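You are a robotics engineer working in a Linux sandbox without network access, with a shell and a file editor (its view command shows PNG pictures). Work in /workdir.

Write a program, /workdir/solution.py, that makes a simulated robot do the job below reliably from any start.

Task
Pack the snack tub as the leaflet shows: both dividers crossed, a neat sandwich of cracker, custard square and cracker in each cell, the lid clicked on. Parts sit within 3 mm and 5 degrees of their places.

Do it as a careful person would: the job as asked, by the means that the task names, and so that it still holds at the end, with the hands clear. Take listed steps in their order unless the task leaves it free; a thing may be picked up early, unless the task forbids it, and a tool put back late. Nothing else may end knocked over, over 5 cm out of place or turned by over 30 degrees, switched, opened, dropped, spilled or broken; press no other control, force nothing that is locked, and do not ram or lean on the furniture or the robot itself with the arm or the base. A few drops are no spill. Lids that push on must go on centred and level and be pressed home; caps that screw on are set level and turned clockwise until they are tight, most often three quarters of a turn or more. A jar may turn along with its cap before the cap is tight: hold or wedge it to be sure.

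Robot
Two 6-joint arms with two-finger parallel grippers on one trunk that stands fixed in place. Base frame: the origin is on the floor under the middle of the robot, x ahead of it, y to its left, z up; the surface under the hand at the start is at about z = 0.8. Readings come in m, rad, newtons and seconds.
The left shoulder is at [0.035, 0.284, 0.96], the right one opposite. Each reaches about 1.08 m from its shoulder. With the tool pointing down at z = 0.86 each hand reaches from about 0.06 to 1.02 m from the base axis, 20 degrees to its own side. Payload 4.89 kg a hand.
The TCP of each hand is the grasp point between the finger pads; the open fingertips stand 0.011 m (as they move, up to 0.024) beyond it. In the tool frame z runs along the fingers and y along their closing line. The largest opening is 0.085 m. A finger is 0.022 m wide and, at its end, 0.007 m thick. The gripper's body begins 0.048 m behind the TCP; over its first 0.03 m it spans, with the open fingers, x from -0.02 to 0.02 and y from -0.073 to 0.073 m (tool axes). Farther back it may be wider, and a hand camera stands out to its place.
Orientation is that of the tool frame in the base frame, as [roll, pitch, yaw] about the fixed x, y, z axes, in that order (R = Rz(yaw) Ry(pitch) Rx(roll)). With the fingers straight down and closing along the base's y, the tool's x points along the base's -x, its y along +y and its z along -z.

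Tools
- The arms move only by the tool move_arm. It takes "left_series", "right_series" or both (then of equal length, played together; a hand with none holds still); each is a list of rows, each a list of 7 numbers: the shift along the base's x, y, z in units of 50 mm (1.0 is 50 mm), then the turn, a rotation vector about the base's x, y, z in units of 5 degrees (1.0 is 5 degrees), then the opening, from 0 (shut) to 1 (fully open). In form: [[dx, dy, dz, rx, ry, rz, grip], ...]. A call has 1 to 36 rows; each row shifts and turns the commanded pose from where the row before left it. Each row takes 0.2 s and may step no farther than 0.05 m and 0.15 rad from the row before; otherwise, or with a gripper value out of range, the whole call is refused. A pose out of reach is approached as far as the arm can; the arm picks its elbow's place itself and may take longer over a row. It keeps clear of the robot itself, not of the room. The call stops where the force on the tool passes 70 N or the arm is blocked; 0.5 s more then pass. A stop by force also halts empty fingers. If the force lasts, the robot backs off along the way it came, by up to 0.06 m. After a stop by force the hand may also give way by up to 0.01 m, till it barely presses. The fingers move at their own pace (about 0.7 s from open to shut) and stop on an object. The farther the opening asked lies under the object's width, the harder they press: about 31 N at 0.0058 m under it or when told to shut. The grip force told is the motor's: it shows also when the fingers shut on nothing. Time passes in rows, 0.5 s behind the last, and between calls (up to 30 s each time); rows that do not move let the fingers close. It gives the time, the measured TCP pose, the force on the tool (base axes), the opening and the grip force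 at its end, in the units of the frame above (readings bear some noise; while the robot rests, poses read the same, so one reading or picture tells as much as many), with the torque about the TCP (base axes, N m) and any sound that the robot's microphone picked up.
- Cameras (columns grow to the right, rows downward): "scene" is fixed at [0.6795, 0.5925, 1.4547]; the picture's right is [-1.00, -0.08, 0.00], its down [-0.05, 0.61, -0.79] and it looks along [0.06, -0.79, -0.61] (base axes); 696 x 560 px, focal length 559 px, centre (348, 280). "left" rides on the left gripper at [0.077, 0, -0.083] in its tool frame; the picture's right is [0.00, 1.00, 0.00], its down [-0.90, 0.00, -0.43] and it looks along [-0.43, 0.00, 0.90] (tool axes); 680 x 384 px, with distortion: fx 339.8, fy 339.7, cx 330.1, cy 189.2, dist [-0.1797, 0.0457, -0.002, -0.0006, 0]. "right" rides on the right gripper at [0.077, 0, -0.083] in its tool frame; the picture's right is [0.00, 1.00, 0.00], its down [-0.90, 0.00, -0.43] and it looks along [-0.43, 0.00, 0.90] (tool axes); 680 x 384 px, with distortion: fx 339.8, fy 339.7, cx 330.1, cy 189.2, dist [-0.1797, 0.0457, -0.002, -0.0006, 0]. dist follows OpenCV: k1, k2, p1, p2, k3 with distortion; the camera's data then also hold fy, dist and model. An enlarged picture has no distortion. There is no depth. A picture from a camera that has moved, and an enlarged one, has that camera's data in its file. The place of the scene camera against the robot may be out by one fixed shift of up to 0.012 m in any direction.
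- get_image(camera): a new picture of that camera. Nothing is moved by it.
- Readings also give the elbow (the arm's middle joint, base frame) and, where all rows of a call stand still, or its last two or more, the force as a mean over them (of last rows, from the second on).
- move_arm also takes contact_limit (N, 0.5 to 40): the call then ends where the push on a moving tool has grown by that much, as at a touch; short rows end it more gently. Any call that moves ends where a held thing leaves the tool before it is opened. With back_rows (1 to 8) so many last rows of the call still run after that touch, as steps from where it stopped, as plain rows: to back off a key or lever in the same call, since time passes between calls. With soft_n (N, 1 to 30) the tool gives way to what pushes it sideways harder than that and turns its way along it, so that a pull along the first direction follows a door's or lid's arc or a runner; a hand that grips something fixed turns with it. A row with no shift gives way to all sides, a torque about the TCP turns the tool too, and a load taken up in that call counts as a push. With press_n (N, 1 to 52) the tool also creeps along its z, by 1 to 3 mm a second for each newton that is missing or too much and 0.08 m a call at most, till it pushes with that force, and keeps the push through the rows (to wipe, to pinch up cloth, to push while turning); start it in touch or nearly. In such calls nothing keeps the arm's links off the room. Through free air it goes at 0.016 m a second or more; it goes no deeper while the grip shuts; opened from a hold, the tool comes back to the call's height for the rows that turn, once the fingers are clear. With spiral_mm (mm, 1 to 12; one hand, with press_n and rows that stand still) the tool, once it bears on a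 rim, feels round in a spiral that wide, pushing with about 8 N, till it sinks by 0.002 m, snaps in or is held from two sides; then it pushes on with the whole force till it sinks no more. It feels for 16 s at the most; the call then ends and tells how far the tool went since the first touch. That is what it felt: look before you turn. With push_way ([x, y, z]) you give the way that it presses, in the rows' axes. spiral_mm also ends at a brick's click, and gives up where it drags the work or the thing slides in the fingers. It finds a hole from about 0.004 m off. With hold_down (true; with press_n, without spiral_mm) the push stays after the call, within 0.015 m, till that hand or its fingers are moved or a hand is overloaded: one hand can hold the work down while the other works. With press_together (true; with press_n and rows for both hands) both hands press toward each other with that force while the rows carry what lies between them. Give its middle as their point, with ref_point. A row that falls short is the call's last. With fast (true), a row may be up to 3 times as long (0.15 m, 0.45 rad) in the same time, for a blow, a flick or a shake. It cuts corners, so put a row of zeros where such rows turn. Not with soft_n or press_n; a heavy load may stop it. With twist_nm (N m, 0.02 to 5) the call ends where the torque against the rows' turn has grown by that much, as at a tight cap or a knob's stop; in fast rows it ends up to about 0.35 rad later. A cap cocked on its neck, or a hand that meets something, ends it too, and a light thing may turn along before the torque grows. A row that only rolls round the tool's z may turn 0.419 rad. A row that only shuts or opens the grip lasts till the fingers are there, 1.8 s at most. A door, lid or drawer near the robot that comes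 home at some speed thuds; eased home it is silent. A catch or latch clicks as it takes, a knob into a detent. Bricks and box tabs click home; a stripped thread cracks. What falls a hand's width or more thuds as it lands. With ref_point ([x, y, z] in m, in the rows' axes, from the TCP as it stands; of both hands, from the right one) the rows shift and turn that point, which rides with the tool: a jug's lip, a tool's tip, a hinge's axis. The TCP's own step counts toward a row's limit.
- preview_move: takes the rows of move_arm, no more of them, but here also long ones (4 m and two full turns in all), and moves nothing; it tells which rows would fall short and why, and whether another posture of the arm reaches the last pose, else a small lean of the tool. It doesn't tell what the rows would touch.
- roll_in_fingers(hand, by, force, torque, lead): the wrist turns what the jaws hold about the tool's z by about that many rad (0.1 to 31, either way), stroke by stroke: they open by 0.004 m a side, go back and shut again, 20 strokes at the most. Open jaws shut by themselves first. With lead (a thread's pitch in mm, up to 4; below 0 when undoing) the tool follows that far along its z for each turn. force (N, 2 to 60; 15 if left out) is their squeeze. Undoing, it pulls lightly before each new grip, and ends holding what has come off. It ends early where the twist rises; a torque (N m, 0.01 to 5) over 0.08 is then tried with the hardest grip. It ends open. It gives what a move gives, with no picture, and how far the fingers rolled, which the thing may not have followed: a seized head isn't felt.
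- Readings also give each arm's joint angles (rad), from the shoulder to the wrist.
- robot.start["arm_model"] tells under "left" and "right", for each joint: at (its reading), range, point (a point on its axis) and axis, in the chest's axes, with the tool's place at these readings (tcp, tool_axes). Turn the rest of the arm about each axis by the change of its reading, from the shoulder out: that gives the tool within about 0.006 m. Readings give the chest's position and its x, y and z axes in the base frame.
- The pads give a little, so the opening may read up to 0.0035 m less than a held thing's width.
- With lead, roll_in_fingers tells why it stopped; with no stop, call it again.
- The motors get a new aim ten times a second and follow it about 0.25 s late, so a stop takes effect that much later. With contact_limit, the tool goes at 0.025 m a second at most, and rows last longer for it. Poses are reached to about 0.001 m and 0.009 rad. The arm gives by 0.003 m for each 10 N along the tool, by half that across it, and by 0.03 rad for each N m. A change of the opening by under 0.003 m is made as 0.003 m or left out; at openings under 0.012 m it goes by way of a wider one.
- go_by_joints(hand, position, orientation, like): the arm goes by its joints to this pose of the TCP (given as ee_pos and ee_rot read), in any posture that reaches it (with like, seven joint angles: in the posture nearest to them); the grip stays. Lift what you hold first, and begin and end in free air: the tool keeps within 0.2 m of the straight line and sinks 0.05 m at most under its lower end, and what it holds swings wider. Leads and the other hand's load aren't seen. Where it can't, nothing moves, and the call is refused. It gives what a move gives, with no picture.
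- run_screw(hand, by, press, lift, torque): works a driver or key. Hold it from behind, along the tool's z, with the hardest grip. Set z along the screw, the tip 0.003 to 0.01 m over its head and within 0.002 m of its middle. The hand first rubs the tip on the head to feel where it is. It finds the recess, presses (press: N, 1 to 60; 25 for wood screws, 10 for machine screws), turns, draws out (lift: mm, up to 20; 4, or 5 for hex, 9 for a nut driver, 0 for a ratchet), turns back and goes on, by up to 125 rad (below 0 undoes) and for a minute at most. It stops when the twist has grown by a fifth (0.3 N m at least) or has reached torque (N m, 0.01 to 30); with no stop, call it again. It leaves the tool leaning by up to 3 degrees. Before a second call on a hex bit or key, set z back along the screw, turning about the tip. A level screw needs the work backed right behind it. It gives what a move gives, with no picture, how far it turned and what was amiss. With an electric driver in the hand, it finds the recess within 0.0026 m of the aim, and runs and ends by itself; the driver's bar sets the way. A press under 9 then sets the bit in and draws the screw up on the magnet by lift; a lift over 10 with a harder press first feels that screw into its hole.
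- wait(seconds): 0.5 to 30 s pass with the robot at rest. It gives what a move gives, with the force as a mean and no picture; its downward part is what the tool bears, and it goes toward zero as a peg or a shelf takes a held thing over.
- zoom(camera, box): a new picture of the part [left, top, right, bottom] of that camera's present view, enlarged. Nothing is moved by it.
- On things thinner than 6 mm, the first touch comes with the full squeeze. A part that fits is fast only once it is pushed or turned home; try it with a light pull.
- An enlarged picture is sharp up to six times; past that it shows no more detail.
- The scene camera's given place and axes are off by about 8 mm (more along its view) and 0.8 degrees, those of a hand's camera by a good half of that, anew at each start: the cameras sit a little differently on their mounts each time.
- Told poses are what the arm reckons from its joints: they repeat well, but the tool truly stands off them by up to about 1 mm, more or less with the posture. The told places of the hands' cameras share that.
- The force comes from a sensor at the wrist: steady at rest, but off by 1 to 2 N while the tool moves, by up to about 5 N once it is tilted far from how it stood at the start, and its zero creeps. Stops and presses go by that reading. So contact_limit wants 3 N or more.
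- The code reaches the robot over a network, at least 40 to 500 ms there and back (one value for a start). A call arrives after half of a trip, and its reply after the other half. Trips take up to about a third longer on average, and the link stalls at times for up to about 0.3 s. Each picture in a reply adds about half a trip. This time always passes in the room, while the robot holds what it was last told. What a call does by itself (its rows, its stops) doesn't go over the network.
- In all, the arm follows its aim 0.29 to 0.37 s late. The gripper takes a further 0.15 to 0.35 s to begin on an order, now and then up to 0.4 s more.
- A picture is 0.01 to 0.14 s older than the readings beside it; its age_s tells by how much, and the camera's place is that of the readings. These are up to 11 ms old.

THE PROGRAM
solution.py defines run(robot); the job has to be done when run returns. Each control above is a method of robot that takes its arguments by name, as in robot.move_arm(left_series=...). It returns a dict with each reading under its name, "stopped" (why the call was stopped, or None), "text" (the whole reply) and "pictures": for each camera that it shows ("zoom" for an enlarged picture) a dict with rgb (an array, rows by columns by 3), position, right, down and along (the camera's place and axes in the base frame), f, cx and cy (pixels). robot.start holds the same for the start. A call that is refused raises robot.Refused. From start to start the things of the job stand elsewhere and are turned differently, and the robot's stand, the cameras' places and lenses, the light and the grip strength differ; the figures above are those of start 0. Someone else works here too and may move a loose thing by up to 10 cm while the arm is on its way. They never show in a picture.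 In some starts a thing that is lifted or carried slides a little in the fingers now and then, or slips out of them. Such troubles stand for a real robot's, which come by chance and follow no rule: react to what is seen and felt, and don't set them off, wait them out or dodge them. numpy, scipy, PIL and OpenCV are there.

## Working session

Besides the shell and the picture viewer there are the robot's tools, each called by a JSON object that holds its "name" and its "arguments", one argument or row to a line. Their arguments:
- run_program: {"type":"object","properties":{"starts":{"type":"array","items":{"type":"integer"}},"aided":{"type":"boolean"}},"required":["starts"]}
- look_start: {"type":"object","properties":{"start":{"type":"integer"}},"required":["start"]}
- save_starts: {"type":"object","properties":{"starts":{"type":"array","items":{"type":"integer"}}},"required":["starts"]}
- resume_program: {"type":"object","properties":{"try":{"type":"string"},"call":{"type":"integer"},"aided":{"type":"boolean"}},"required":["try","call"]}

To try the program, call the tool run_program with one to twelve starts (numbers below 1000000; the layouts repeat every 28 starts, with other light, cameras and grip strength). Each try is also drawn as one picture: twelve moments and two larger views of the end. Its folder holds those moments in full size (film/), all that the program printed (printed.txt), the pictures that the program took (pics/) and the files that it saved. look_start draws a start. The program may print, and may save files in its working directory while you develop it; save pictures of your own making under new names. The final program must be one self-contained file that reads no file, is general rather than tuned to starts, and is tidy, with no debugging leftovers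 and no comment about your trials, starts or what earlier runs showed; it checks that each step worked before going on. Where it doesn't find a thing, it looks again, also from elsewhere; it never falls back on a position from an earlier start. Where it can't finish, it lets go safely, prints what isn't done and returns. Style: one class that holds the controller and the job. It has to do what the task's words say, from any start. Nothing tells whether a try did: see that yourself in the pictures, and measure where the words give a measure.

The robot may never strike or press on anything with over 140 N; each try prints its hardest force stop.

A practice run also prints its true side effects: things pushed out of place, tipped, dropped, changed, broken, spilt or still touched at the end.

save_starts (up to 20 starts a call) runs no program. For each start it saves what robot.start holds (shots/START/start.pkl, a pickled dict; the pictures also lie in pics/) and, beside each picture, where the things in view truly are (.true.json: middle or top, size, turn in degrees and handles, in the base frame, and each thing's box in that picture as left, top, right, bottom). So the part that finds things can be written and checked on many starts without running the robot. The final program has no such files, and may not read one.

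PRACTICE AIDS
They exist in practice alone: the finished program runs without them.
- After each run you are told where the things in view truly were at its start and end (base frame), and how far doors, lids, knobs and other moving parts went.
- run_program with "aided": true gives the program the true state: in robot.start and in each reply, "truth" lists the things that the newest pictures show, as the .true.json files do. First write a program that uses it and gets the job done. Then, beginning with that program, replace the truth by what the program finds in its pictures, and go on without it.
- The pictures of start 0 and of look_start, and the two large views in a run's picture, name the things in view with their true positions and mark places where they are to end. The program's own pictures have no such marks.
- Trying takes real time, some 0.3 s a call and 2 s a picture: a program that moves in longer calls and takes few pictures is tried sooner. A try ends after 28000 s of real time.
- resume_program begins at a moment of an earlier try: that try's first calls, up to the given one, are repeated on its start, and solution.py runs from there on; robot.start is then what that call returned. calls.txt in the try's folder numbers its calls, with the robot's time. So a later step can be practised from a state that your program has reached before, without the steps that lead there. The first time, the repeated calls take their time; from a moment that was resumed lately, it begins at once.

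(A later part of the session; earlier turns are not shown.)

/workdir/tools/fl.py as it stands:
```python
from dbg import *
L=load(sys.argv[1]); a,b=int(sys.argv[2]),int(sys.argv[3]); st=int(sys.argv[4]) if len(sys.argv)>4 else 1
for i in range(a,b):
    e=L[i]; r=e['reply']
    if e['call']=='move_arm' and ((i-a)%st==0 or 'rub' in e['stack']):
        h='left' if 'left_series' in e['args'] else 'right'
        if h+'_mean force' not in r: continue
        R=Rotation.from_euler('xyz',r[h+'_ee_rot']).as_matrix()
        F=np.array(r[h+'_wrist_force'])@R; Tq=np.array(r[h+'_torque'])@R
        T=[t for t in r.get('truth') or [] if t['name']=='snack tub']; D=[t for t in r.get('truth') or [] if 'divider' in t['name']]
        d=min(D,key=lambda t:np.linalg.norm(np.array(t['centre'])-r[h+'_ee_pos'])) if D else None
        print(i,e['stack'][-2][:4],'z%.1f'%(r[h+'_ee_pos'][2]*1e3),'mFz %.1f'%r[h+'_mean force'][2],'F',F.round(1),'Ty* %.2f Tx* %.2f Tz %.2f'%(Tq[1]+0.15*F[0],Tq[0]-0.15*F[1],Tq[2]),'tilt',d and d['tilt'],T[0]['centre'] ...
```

View /workdir/start0/pics/000_scene.png

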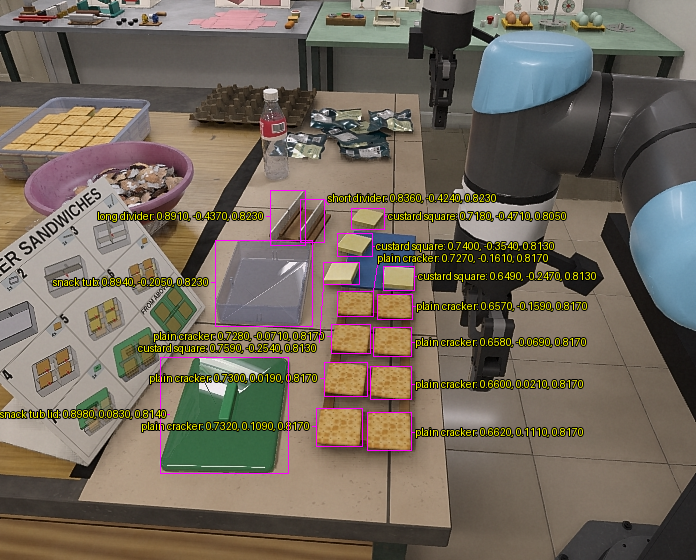

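```bash
cd /workdir/tools; python3 fl.py 019_start10 205 290 1; cat data.py
```

```text
206 sink z890.9 mFz -0.1 F [-0.5  0.2  0. ] Ty* 0.00 Tx* 0.00 Tz 0.01 tilt 0 [0.869, -0.168]
207 sink z890.9 mFz -0.1 F [-0.4  0.   0.1] Ty* -0.01 Tx* -0.00 Tz 0.01 tilt 0 [0.869, -0.168]
208 sink z889.9 mFz -0.2 F [-0.4  0.   0.5] Ty* 0.01 Tx* -0.02 Tz 0.01 tilt 0 [0.869, -0.168]
209 sink z889.0 mFz -0.0 F [-0.1  0.1  0. ] Ty* -0.02 Tx* -0.01 Tz -0.00 tilt 0 [0.869, -0.168]
210 sink z889.0 mFz 0.0 F [-0.1 -0.1  0.1] Ty* -0.02 Tx* -0.02 Tz 0.01 tilt 0 [0.869, -0.168]
211 sink z887.7 mFz 0.0 F [-0.5  0.1 -0.1] Ty* -0.01 Tx* -0.02 Tz -0.01 tilt 0 [0.869, -0.168]
212 sink z887.7 mFz 0.1 F [-0.3 -0.2 -0.2] Ty* -0.00 Tx* -0.01 Tz -0.02 tilt 0 [0.869, -0.168]
213 sink z887.0 mFz 0.1 F [0.3 0.4 0. ] Ty* 0.02 Tx* -0.02 Tz -0.00 tilt 0 [0.869, -0.168]
214 sink z885.7 mFz 0.4 F [-0.2  0.1 -0.5] Ty* 0.00 Tx* -0.01 Tz 0.01 tilt 0 [0.869, -0.168]
215 sink z885.7 mFz 0.4 F [-0.6  0.  -0.4] Ty* -0.01 Tx* -0.02 Tz 0.01 tilt 0 [0.869, -0.168]
216 sink z885.5 mFz 2.3 F [-1.2  0.3 -2.6] Ty* -0.02 Tx* -0.03 Tz 0.00 tilt 0 [0.868, -0.168]
217 rub z884.7 mFz -0.4 F [-0.7 -0.2  0.5] Ty* 0.01 Tx* 0.00 Tz -0.02 tilt 0 [0.868, -0.168]
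218 sink z884.7 mFz -0.4 F [-0.4 -0.1  0.5] Ty* 0.01 Tx* -0.00 Tz -0.03 tilt 0 [0.868, -0.168]
219 sink z884.7 mFz -0.4 F [-0.6 -0.1  0.5] Ty* 0.02 Tx* -0.00 Tz -0.03 tilt 0 [0.868, -0.168]
220 sink z883.6 mFz -0.2 F [-0.6  0.3  0.1] Ty* -0.02 Tx* -0.02 Tz -0.01 tilt 0 [0.868, -0.168]
221 sink z882.6 mFz -0.3 F [-0.6  0.   0.5] Ty* -0.02 Tx* -0.02 Tz -0.01 tilt 0 [0.868, -0.168]
222 sink z882.6 mFz -0.3 F [-0.6 -0.2  0.2] Ty* -0.02 Tx* -0.03 Tz -0.01 tilt 0 [0.868, -0.168]
223 sink z881.5 mFz -0.5 F [-1.   0.6  0.5] Ty* -0.01 Tx* -0.04 Tz -0.02 tilt 0 [0.868, -0.168]
224 sink z881.5 mFz -0.5 F [-0.8  0.5  0.2] Ty* -0.01 Tx* -0.03 Tz -0.02 tilt 0 [0.868, -0.168]
225 sink z880.6 mFz -0.6 F [-0.4  0.6  0.7] Ty* -0.01 Tx* -0.01 Tz -0.02 tilt 0 [0.868, -0.168]
226 sink z880.5 mFz -0.6 F [-0.3  0.5  0.8] Ty* -0.01 Tx* 0.00 Tz -0.02 tilt 0 [0.868, -0.168]
227 sink z879.7 mFz -0.5 F [-0.5  0.6  0.3] Ty* -0.00 Tx* -0.01 Tz -0.03 tilt 0 [0.868, -0.168]
228 sink z878.6 mFz -0.3 F [-0.2  0.3  0.4] Ty* -0.00 Tx* 0.02 Tz -0.01 tilt 0 [0.868, -0.168]
229 sink z878.6 mFz -0.3 F [-0.5  0.4  0.4] Ty* 0.02 Tx* 0.00 Tz -0.02 tilt 0 [0.868, -0.168]
230 sink z877.7 mFz -0.3 F [-0.7  0.4  0.3] Ty* -0.01 Tx* -0.01 Tz -0.01 tilt 0 [0.868, -0.168]
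231 sink z877.7 mFz -0.3 F [-0.5  0.1  0.3] Ty* -0.00 Tx* -0.01 Tz -0.02 tilt 0 [0.868, -0.168]
232 sink z876.5 mFz -0.5 F [-0.6  0.   0.5] Ty* -0.01 Tx* 0.01 Tz -0.02 tilt 0 [0.868, -0.168]
233 sink z876.5 mFz -0.4 F [-0.7 -0.1  0.4] Ty* -0.01 Tx* 0.01 Tz 0.00 tilt 0 [0.868, -0.168]
234 sink z875.7 mFz -0.3 F [-0.3  0.6  0.3] Ty* 0.00 Tx* 0.01 Tz -0.00 tilt 0 [0.868, -0.168]
235 sink z874.2 mFz -0.2 F [-0.7  0.3  0.2] Ty* -0.01 Tx* -0.01 Tz -0.02 tilt 0 [0.868, -0.168]
236 sink z874.2 mFz -0.2 F [-0.5  0.2  0.3] Ty* -0.00 Tx* -0.00 Tz -0.02 tilt 0 [0.868, -0.168]
237 sink z873.4 mFz -0.3 F [-0.2  0.3  0.3] Ty* 0.00 Tx* -0.02 Tz -0.01 tilt 0 [0.868, -0.168]
238 sink z873.4 mFz -0.3 F [-0.4  0.   0.3] Ty* 0.01 Tx* -0.02 Tz -0.02 tilt 0 [0.868, -0.168]
239 sink z872.3 mFz -0.2 F [-0.2  0.4  0.2] Ty* 0.00 Tx* -0.05 Tz -0.03 tilt 0 [0.868, -0.168]
240 sink z871.4 mFz -0.4 F [0.  0.3 0.7] Ty* 0.01 Tx* -0.00 Tz -0.02 tilt 0 [0.868, -0.168]
241 sink z871.4 mFz -0.6 F [-0.1  0.2  0.7] Ty* 0.02 Tx* -0.01 Tz -0.01 tilt 0 [0.868, -0.168]
242 sink z870.3 mFz -0.1 F [-0.2  0.3  0.2] Ty* 0.01 Tx* -0.01 Tz -0.02 tilt 0 [0.868, -0.168]
243 sink z870.3 mFz -0.1 F [-0.2  0.1  0.1] Ty* 0.00 Tx* -0.01 Tz -0.02 tilt 0 [0.868, -0.168]
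244 sink z869.3 mFz -0.2 F [0.1 0.1 0.3] Ty* -0.02 Tx* -0.01 Tz -0.01 tilt 0 [0.868, -0.168]
245 sink z869.3 mFz -0.3 F [ 0.1 -0.2  0.3] Ty* -0.01 Tx* 0.01 Tz -0.02 tilt 0 [0.868, -0.168]
246 sink z868.3 mFz -0.2 F [ 0.1 -0.2 -0.1] Ty* -0.01 Tx* 0.02 Tz -0.01 tilt 0 [0.868, -0.168]
247 sink z867.3 mFz 0.1 F [-0.4 -0.1 -0.3] Ty* -0.02 Tx* -0.01 Tz -0.02 tilt 0 [0.868, -0.168]
248 sink z867.3 mFz 0.2 F [-0.2  0.1 -0.1] Ty* -0.03 Tx* -0.01 Tz -0.02 tilt 0 [0.868, -0.168]
249 sink z866.2 mFz -0.1 F [-0.3 -0.5 -0. ] Ty* -0.02 Tx* -0.01 Tz 0.00 tilt 0 [0.868, -0.168]
250 sink z866.1 mFz -0.1 F [-0.4 -0.6 -0. ] Ty* -0.03 Tx* -0.02 Tz -0.01 tilt 0 [0.868, -0.168]
251 sink z865.8 mFz 1.4 F [-0.4 -0.3 -1.3] Ty* -0.14 Tx* -0.02 Tz -0.01 tilt 0 [0.868, -0.168]
252 rub z865.8 mFz 0.2 F [ 0.   0.2 -0.3] Ty* -0.04 Tx* 0.01 Tz -0.00 tilt 0 [0.868, -0.168]
253 sink z865.8 mFz 0.1 F [-0.5  0.4  0.1] Ty* -0.05 Tx* -0.00 Tz 0.01 tilt 0 [0.868, -0.168]
254 sink z865.5 mFz 1.1 F [-0.3  0.1 -1. ] Ty* -0.19 Tx* 0.03 Tz -0.00 tilt 0 [0.868, -0.168]
255 sink z865.6 mFz 1.8 F [-0.1  0.4 -2.8] Ty* -0.20 Tx* -0.01 Tz -0.02 tilt 0 [0.868, -0.168]
257 rub z864.8 mFz 2.2 F [-1.  -1.5 -2.1] Ty* -0.29 Tx* 0.19 Tz 0.04 tilt 1 [0.868, -0.168]
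258 sink z864.7 mFz 2.3 F [-0.7 -1.  -2.2] Ty* -0.24 Tx* 0.11 Tz 0.02 tilt 1 [0.868, -0.168]
259 sink z864.7 mFz 2.2 F [-0.3 -0.5 -2.1] Ty* -0.19 Tx* 0.05 Tz 0.02 tilt 1 [0.868, -0.168]
260 sink z864.0 mFz 3.1 F [-0.1 -0.7 -3. ] Ty* -0.19 Tx* 0.05 Tz 0.01 tilt 1 [0.868, -0.168]
261 sink z863.9 mFz 2.9 F [-0.2 -0.5 -2.7] Ty* -0.22 Tx* 0.03 Tz 0.00 tilt 1 [0.868, -0.168]
262 sink z863.5 mFz 3.2 F [ 0.3 -0.5 -3.1] Ty* -0.17 Tx* 0.05 Tz 0.00 tilt 1 [0.868, -0.168]
263 sink z862.4 mFz 2.8 F [ 1.  -0.5 -2.8] Ty* -0.11 Tx* 0.07 Tz 0.00 tilt 2 [0.868, -0.168]
264 sink z862.3 mFz 2.7 F [ 0.5 -0.1 -2.8] Ty* -0.14 Tx* 0.05 Tz 0.01 tilt 2 [0.868, -0.168]
265 sink z861.9 mFz 2.8 F [ 1.1 -0.4 -2.5] Ty* -0.10 Tx* 0.06 Tz 0.01 tilt 2 [0.868, -0.168]
266 sink z860.9 mFz 2.9 F [ 0.5 -0.8 -2.9] Ty* -0.16 Tx* 0.04 Tz -0.01 tilt 3 [0.868, -0.168]
267 sink z860.2 mFz 3.0 F [ 0.8 -0.8 -2.7] Ty* -0.09 Tx* 0.07 Tz 0.01 tilt 3 [0.869, -0.168]
268 sink z859.6 mFz 3.3 F [-1.4 -0.8 -3.5] Ty* -0.45 Tx* 0.11 Tz -0.03 tilt 4 [0.869, -0.168]
269 sink z859.6 mFz 3.4 F [-1.2 -0.6 -3.4] Ty* -0.41 Tx* 0.09 Tz -0.01 tilt 4 [0.869, -0.168]
270 sink z859.3 mFz 5.4 F [ 1.3 -0.6 -5.2] Ty* -0.00 Tx* 0.11 Tz 0.00 tilt 4 [0.869, -0.168]
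271 rub z859.1 mFz 4.0 F [ 0.   0.7 -4. ] Ty* -0.16 Tx* -0.15 Tz -0.01 tilt 4 [0.869, -0.168]
272 sink z859.1 mFz 4.0 F [ 0.2  0.5 -4.2] Ty* -0.16 Tx* -0.11 Tz -0.03 tilt 4 [0.869, -0.168]
273 sink z859.2 mFz 5.5 F [-0.7 -1.1 -5.5] Ty* -0.32 Tx* 0.13 Tz -0.03 tilt 4 [0.869, -0.168]
275 rub z858.6 mFz 5.6 F [ 1.1 -0.6 -5.4] Ty* 0.09 Tx* 0.07 Tz 0.00 tilt 4 [0.868, -0.168]
276 sink z858.5 mFz 5.6 F [ 1.  -0.2 -5.4] Ty* 0.03 Tx* 0.03 Tz 0.00 tilt 4 [0.869, -0.168]
277 sink z858.5 mFz 5.5 F [ 0.8 -0.3 -5.5] Ty* 0.01 Tx* 0.02 Tz 0.00 tilt 4 [0.869, -0.168]
278 sink z858.4 mFz 7.0 F [-0.8 -1.  -6.9] Ty* -0.24 Tx* 0.14 Tz 0.01 tilt 4 [0.869, -0.168]
281 rub z858.2 mFz 6.2 F [-0.6 -1.5 -6.2] Ty* -0.15 Tx* 0.29 Tz -0.00 tilt 5 [0.868, -0.168]
282 sink z858.1 mFz 6.1 F [-0.7 -1.2 -6. ] Ty* -0.17 Tx* 0.23 Tz 0.00 tilt 5 [0.868, -0.168]
283 sink z858.0 mFz 8.1 F [ 1.7 -1.  -7.9] Ty* 0.17 Tx* 0.16 Tz 0.01 tilt 5 [0.868, -0.168]
286 rub z857.9 mFz 7.2 F [-0.4 -2.2 -6.3] Ty* -0.13 Tx* 0.35 Tz 0.00 tilt 5 [0.869, -0.169]
import pickle,numpy as np,glob
from PIL import Image,ImageDraw
np.set_printoptions(precision=4,suppress=True,linewidth=200)
STARTS=[0,2,10,11,13,15,17,19,22,25]
def load(run): return pickle.load(open(f'/workdir/runs/{run}/log.pkl','rb'))
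def shots(log,tag=None,hand=None):
    out=[]
    for i,e in enumerate(log):
        if e['call']=='get_image' and (tag is None or e['tag']==tag) and (hand is None or e['args']['camera']==hand):
            out.append(dict(pic=e['reply']['pictures'][e['args']['camera']],hand=e['args']['camera'],truth=e['reply'].get('truth'),prev=log[i-1]['reply'],tag=e['tag'],i=i))
    return out
def sheet(ims,out,cols=3,scale=1.0,labels=None):
    ims=[Image.fromarray(np.clip(i,0,255).astype(np.uint8)).convert('RGB') for i in ims]
    ims=[i.resize((int(i.width*scale),int(i.height*scale)),Image.LANCZOS) for i in ims]
    w=max(i.width for i in ims);h=max(i.height for i in ims)
    W=Image.new('RGB',(w*cols,h*((len(ims)+cols-1)//cols)))
    for k,i in enumerate(ims):
        if labels is not None: ImageDraw.Draw(i).text((3,3),str(labels[k]),fill=(255,255,0))
        W.paste(i,((k%cols)*w,(k//cols)*h))
    W.save('/workdir/view/'+out)
def libs(*names):
    import os
    return ''.join(open(f).read() for f in sorted(glob.glob('/workdir/src/*.py')) if os.path.basename(f)[0] in names)
def prep(G,L,seats,s,tag=None,hand=None):
    a=np.arctan2(0.4303,0.9027)
    MOUNT=G['pose_of']([0.077,0,-0.083],np.array([[0,1,0],[-np.cos(a),0,-np.sin(a)],[-np.sin(a),0,np.cos(a)]]).T)
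    out=[]
    for h in ('right','left'):
        S=shots(L,None,h); V=[]
        for x in S:
            v=G['make_view'](x['pic'],seats[s,h]); v.tool=v.told@G['inverse'](MOUNT); G['hide_fingers'](v,v.tool,0.085,5); v.tag=x['tag']; v.truth=x['truth']; v.hand=h; V.append(v)
        w=G['table_colour']([v for v in V if v.tag=='survey'])
        for v in V: v.rgb/=w
        out+=V
    return [v for v in out if tag in (None,v.tag) and hand in (None,v.hand)]
def draw(G,view,fits,scale=1,box=None):
    import cv2
    im=np.clip(view.rgb,0,255)*(0.7+0.3*view.clear[...,None]); im=cv2.resize(im.astype(np.uint8),None,fx=scale,fy=scale,interpolation=cv2.INTER_CUBIC)
    for kind,pose in fits:
        e=G['find_edges'](view,kind,pose,0.0007)
        for p,q,f,vis,o in zip(G['project'](view,e.points),G['project'](view,e.points+e.normals*e.offset[:,None]),e.found,e.visible,e.offset):
            c=tuple(((p+.5)*scale-.5).round().astype(int).tolist())
            cv2.circle(im,c,1,(255,0,0) if f and abs(o)<max(0.0007,e.pixel) else (0,0,255) if vis else (0,0,0),-1)
    if box is not None: im=im[int(box[1]*scale):int(box[3]*scale),int(box[0]*scale):int(box[2]*scale)]
    return im
```

```bash
cd /workdir/tools; python3 slides.py 019_start5 019_start8 019_start13 019_start14 019_start25 018_start0 018_start19 018_start2 013_start1 014_start1 2>&1 | tail -40; grep -h "slid?" ../runs/01[89]*/out.txt | head -30
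```

```text
start5 606 cracke carry/travel/move [ 0. -1.  3.  1.  0.] 
019_start5 carries 17
start8 446 custar carry/travel/move [-1. -1.  7. -0.  0.] 
start8 448 custar lay_food/line_up/move [ 0.  1. -1.  0.  5.] 
start8 453 custar lay_food/sink/push [ 0.  0. -1. -0. -4.] 
019_start8 carries 17
start13 447 custar carry/travel/move [-0. -0. -0. -0. -9.] 
019_start13 carries 17
019_start14 carries 15
019_start25 carries 17
start0 633 custar carry/travel/move [ -1.  -1.  -1.   0. -11.] 
start0 705 cracke carry/travel/move [-1. -1. 38. -1.  0.] ): the held thing left th
018_start0 carries 17
start19 466 custar carry/travel/move [ 1. -0.  0. -1. -9.] 
start19 534 custar carry/travel/move [ 0. -1.  0.  0. -7.] 
018_start19 carries 17
start2 396 cracke carry/travel/move [  3.  45.  50. -19.  17.] ): the held thing left th
start2 571 custar carry/travel/move [  0.   1.   1.  -1. -10.] 
018_start2 carries 12
013_start1 carries 5
start1 210 short  insert_divider/sink/push [ 0.  1.  0. -0.  3.] 
start1 263 short  look_down/travel/move [-0.  0.  0.  0. 22.] 
start1 267 short  carry/travel/move [ -1.  -0.  -0.  -0. -22.] 
start1 271 short  look_down/travel/move [ 0. -1.  0.  0. 22.] 
start1 275 short  carry/travel/move [ -0.   0.  -0.  -0. -22.] 
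start1 277 short  look_down/travel/move [ 0.  0. -0.  0. 22.] 
start1 281 short  carry/travel/move [ -0.   0.   0.  -0. -22.] 
start1 445 cracke look_down/travel/move [-0. -1.  1. -0. 22.] 
start1 449 cracke carry/travel/move [ -0.   0.  -0.  -0. -22.] 
014_start1 carries 6
607    slid? cracker [ 0.5 -0.  -3.4] 0.0 0.72 0.82
770    slid? lid [ 1.8  0.1 -0.1] 0.2 0.94 0.94
447    slid? custard square [-2.4 -0.  -2.7] 4.3 0.36 0.59
```

```bash
cd /workdir/tools; for r in 019_start5 019_start8 019_start13 019_start14 019_start25 018_start0 018_start19; do echo $r; grep -h "touch" ../runs/$r/out.txt | awk '{printf "%s:%s ", substr($3,1,1),$4}'; echo; grep -h " off " ../runs/$r/out.txt | sed 's/.* off //; s/tub moved.*//' | tr -s ' ' | tr '\n' '|'; echo; grep -h "caught" ../runs/$r/out.txt | awk '{printf "%s ", $4}'; echo; done
```

```text
019_start5
F:0.0032 F:0.0032 F:0.0032 F:0.0032 T:0.0005 T:0.0005 T:0.0 F:0.0 F:0.0 T:0.0 T:0.0 F:0.0 
[-0. 0.3 -0.6] 0.0 0.4 |[ 0. -0.7 0.2] 0.1 0.0 |[ 0.7 -0.1 0.3] 0.5 3.3 |[-0.6 0.4 -0.3] 0.4 3.1 |[-0.7 -0.4 0.3] -0.3 2.7 |[-1. -0.3 0.6] 0.9 2.6 |[-0. 0.3 -0.1] 0.3 0.7 |[-1.1 -0.4 0.3] -0.0 0.9 |[-0.6 -0.1 -1.3] 0.1 1.0 |[-0. 0.3 -0.1] 0.2 1.0 |[-0.2 -0.4 -1.4] 0.1 1.6 |[-0.9 0.1 -0.8] 0.2 2.4 |[-0.4 -0.7 -2.8] 0.1 2.7 |[ 0.2 -0.2 -1.5] 0.0 0.4 |
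-0.001 0.0288 0.0282 0.021 -0.0004 0.0013 
019_start8
F:0.0032 F:0.0032 T:0.0032 F:0.0032 T:0.0033 T:0.0 F:0.0 T:0.0 T:0.0 F:0.0 T:0.0 F:0.0 F:0.0 
[-0. -0.2 -0.1] 0.0 0.1 |[-0. 0.1 0.6] 0.0 0.1 |[ 0.3 -0. 0. ] 1.4 3.2 |[-1.5 0.5 -0.1] 0.8 3.4 |[ 0.1 -0.2 -1.8] 0.3 2.2 |[ 0.4 0.3 -1.8] 0.4 1.6 |[-2.7 -0.6 -0.4] 0.4 1.0 |[-1.3 -0.5 -0.5] 0.4 0.9 |[0.4 0.7 0.7] 0.1 1.2 |[-0.3 -0.5 -0.6] 0.3 0.2 |[-0.2 0. 1.4] 0.5 0.5 |[ 0.3 -0. -0.8] 0.3 2.3 |[-1.2 0.7 -0.4] 0.2 2.4 |[ 0.4 -0.3 -1.9] 0.5 2.8 |[ 0.1 0.4 -0.9] 1.2 1.1 |
0.0002 0.0209 0.0197 0.0191 0.0144 0.0002 0.0037 
019_start13
F:0.0032 F:0.0032 F:0.0032 F:0.0032 F:0.0 T:0.0 T:0.0 F:0.0 F:0.0 F:0.0 F:0.0 F:0.0 
[ 0. -0.5 3.5] 0.1 0.3 |[ 0. -0.5 2.3] 0.1 0.8 |[ 0. -0.6 -0.9] 0.0 0.2 |[ 0.3 -0.7 1.1] 0.6 3.0 |[-0.7 -0.2 -0.4] -0.2 3.1 |[0.7 0.7 0.2] 0.2 1.3 |[ 0.4 -0.1 1.2] 0.3 2.1 |[0.2 0.2 0.4] 0.2 0.7 |[-1.5 -0.6 -0. ] 0.0 0.6 |[-1.2 -0.1 1.8] -0.4 0.5 |[-1. -0.4 1.3] 0.1 1.9 |[-0. -0.1 0.1] 0.4 1.9 |[-0.6 -0. -1.3] 0.5 2.1 |[ 0. -0.5 -1.5] 0.4 1.6 |[-0.2 -0. 1.1] 0.6 2.5 |
-0.0004 0.0144 0.0002 0.0019 
019_start14
F:0.0032 F:0.0032 F:0.0032 F:0.0032 F:0.0 F:0.0 T:0.0 T:0.0 T:0.0011 F:0.0 F:0.0 F:0.0 
[-0. 0.5 1. ] 0.2 0.2 |[ 0. -0.6 0.8] 0.0 0.1 |[-1.2 0. 0.6] -0.2 2.6 |[ 0.4 -0.4 -1.5] -0.4 4.3 |[-0.9 0. -0.6] -0.0 2.8 |[-0.2 -0.9 -0.2] 0.8 1.5 |[-0.2 0. -1.2] -0.4 2.2 |[ 0.9 -0.5 -0.7] -0.1 1.3 |[-0.3 0.1 -0.8] 0.0 0.6 |[-0.5 0. -0.3] 0.2 1.8 |[-1.2 0.6 -2.2] 0.8 2.7 |[ 0.3 -0.3 0.6] 0.5 2.8 |[-0.8 -0.6 -1.6] 0.5 2.1 |[-0.8 0.1 -1. ] 0.2 1.6 |
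-0.0004 0.0002 0.0097 0.0085 0.0025 
019_start25
F:0.0032 F:0.0032 F:0.0032 T:0.0032 F:0.0 T:0.0 F:0.0 T:0.0005 T:0.0 T:0.0005 T:0.0 F:0.0 
[ 0. -0.5 -5.7] -0.3 0.1 |[-0. -0.2 -0.5] -0.1 0.2 |[-0. -0.6 -0.3] 0.1 0.0 |[-0.7 -0.1 -0.6] -0.1 2.5 |[ 0.1 -0.3 -1. ] 0.9 1.4 |[-0.7 -0.1 0. ] -0.0 1.8 |[-0.1 -0.8 -1. ] -0.0 1.3 |[ 0.1 0. -0.4] -0.2 1.3 |[-0.9 0.1 -1. ] 0.5 1.3 |[-1.1 0.1 -0.5] 0.8 1.8 |[-0.5 -0.5 -1.3] 0.1 2.7 |[ 0.4 -0.1 -1.3] 0.6 2.1 |[-0.7 -0.5 0.3] 0.1 2.1 |[-0.9 -0.5 -2.1] 0.8 4.0 |[-0.2 0.1 -1.2] -0.1 2.5 |
0.0002 0.014 0.0128 -0.0004 0.0091 0.0085 0.0025 
018_start0



018_start19


grep: ../runs/018_start0/out.txt: No such file or directory
grep: ../runs/018_start0/out.txt: No such file or directory
grep: ../runs/018_start0/out.txt: No such file or directory
grep: ../runs/018_start19/out.txt: No such file or directory
grep: ../runs/018_start19/out.txt: No such file or directory
grep: ../runs/018_start19/out.txt: No such file or directory
```

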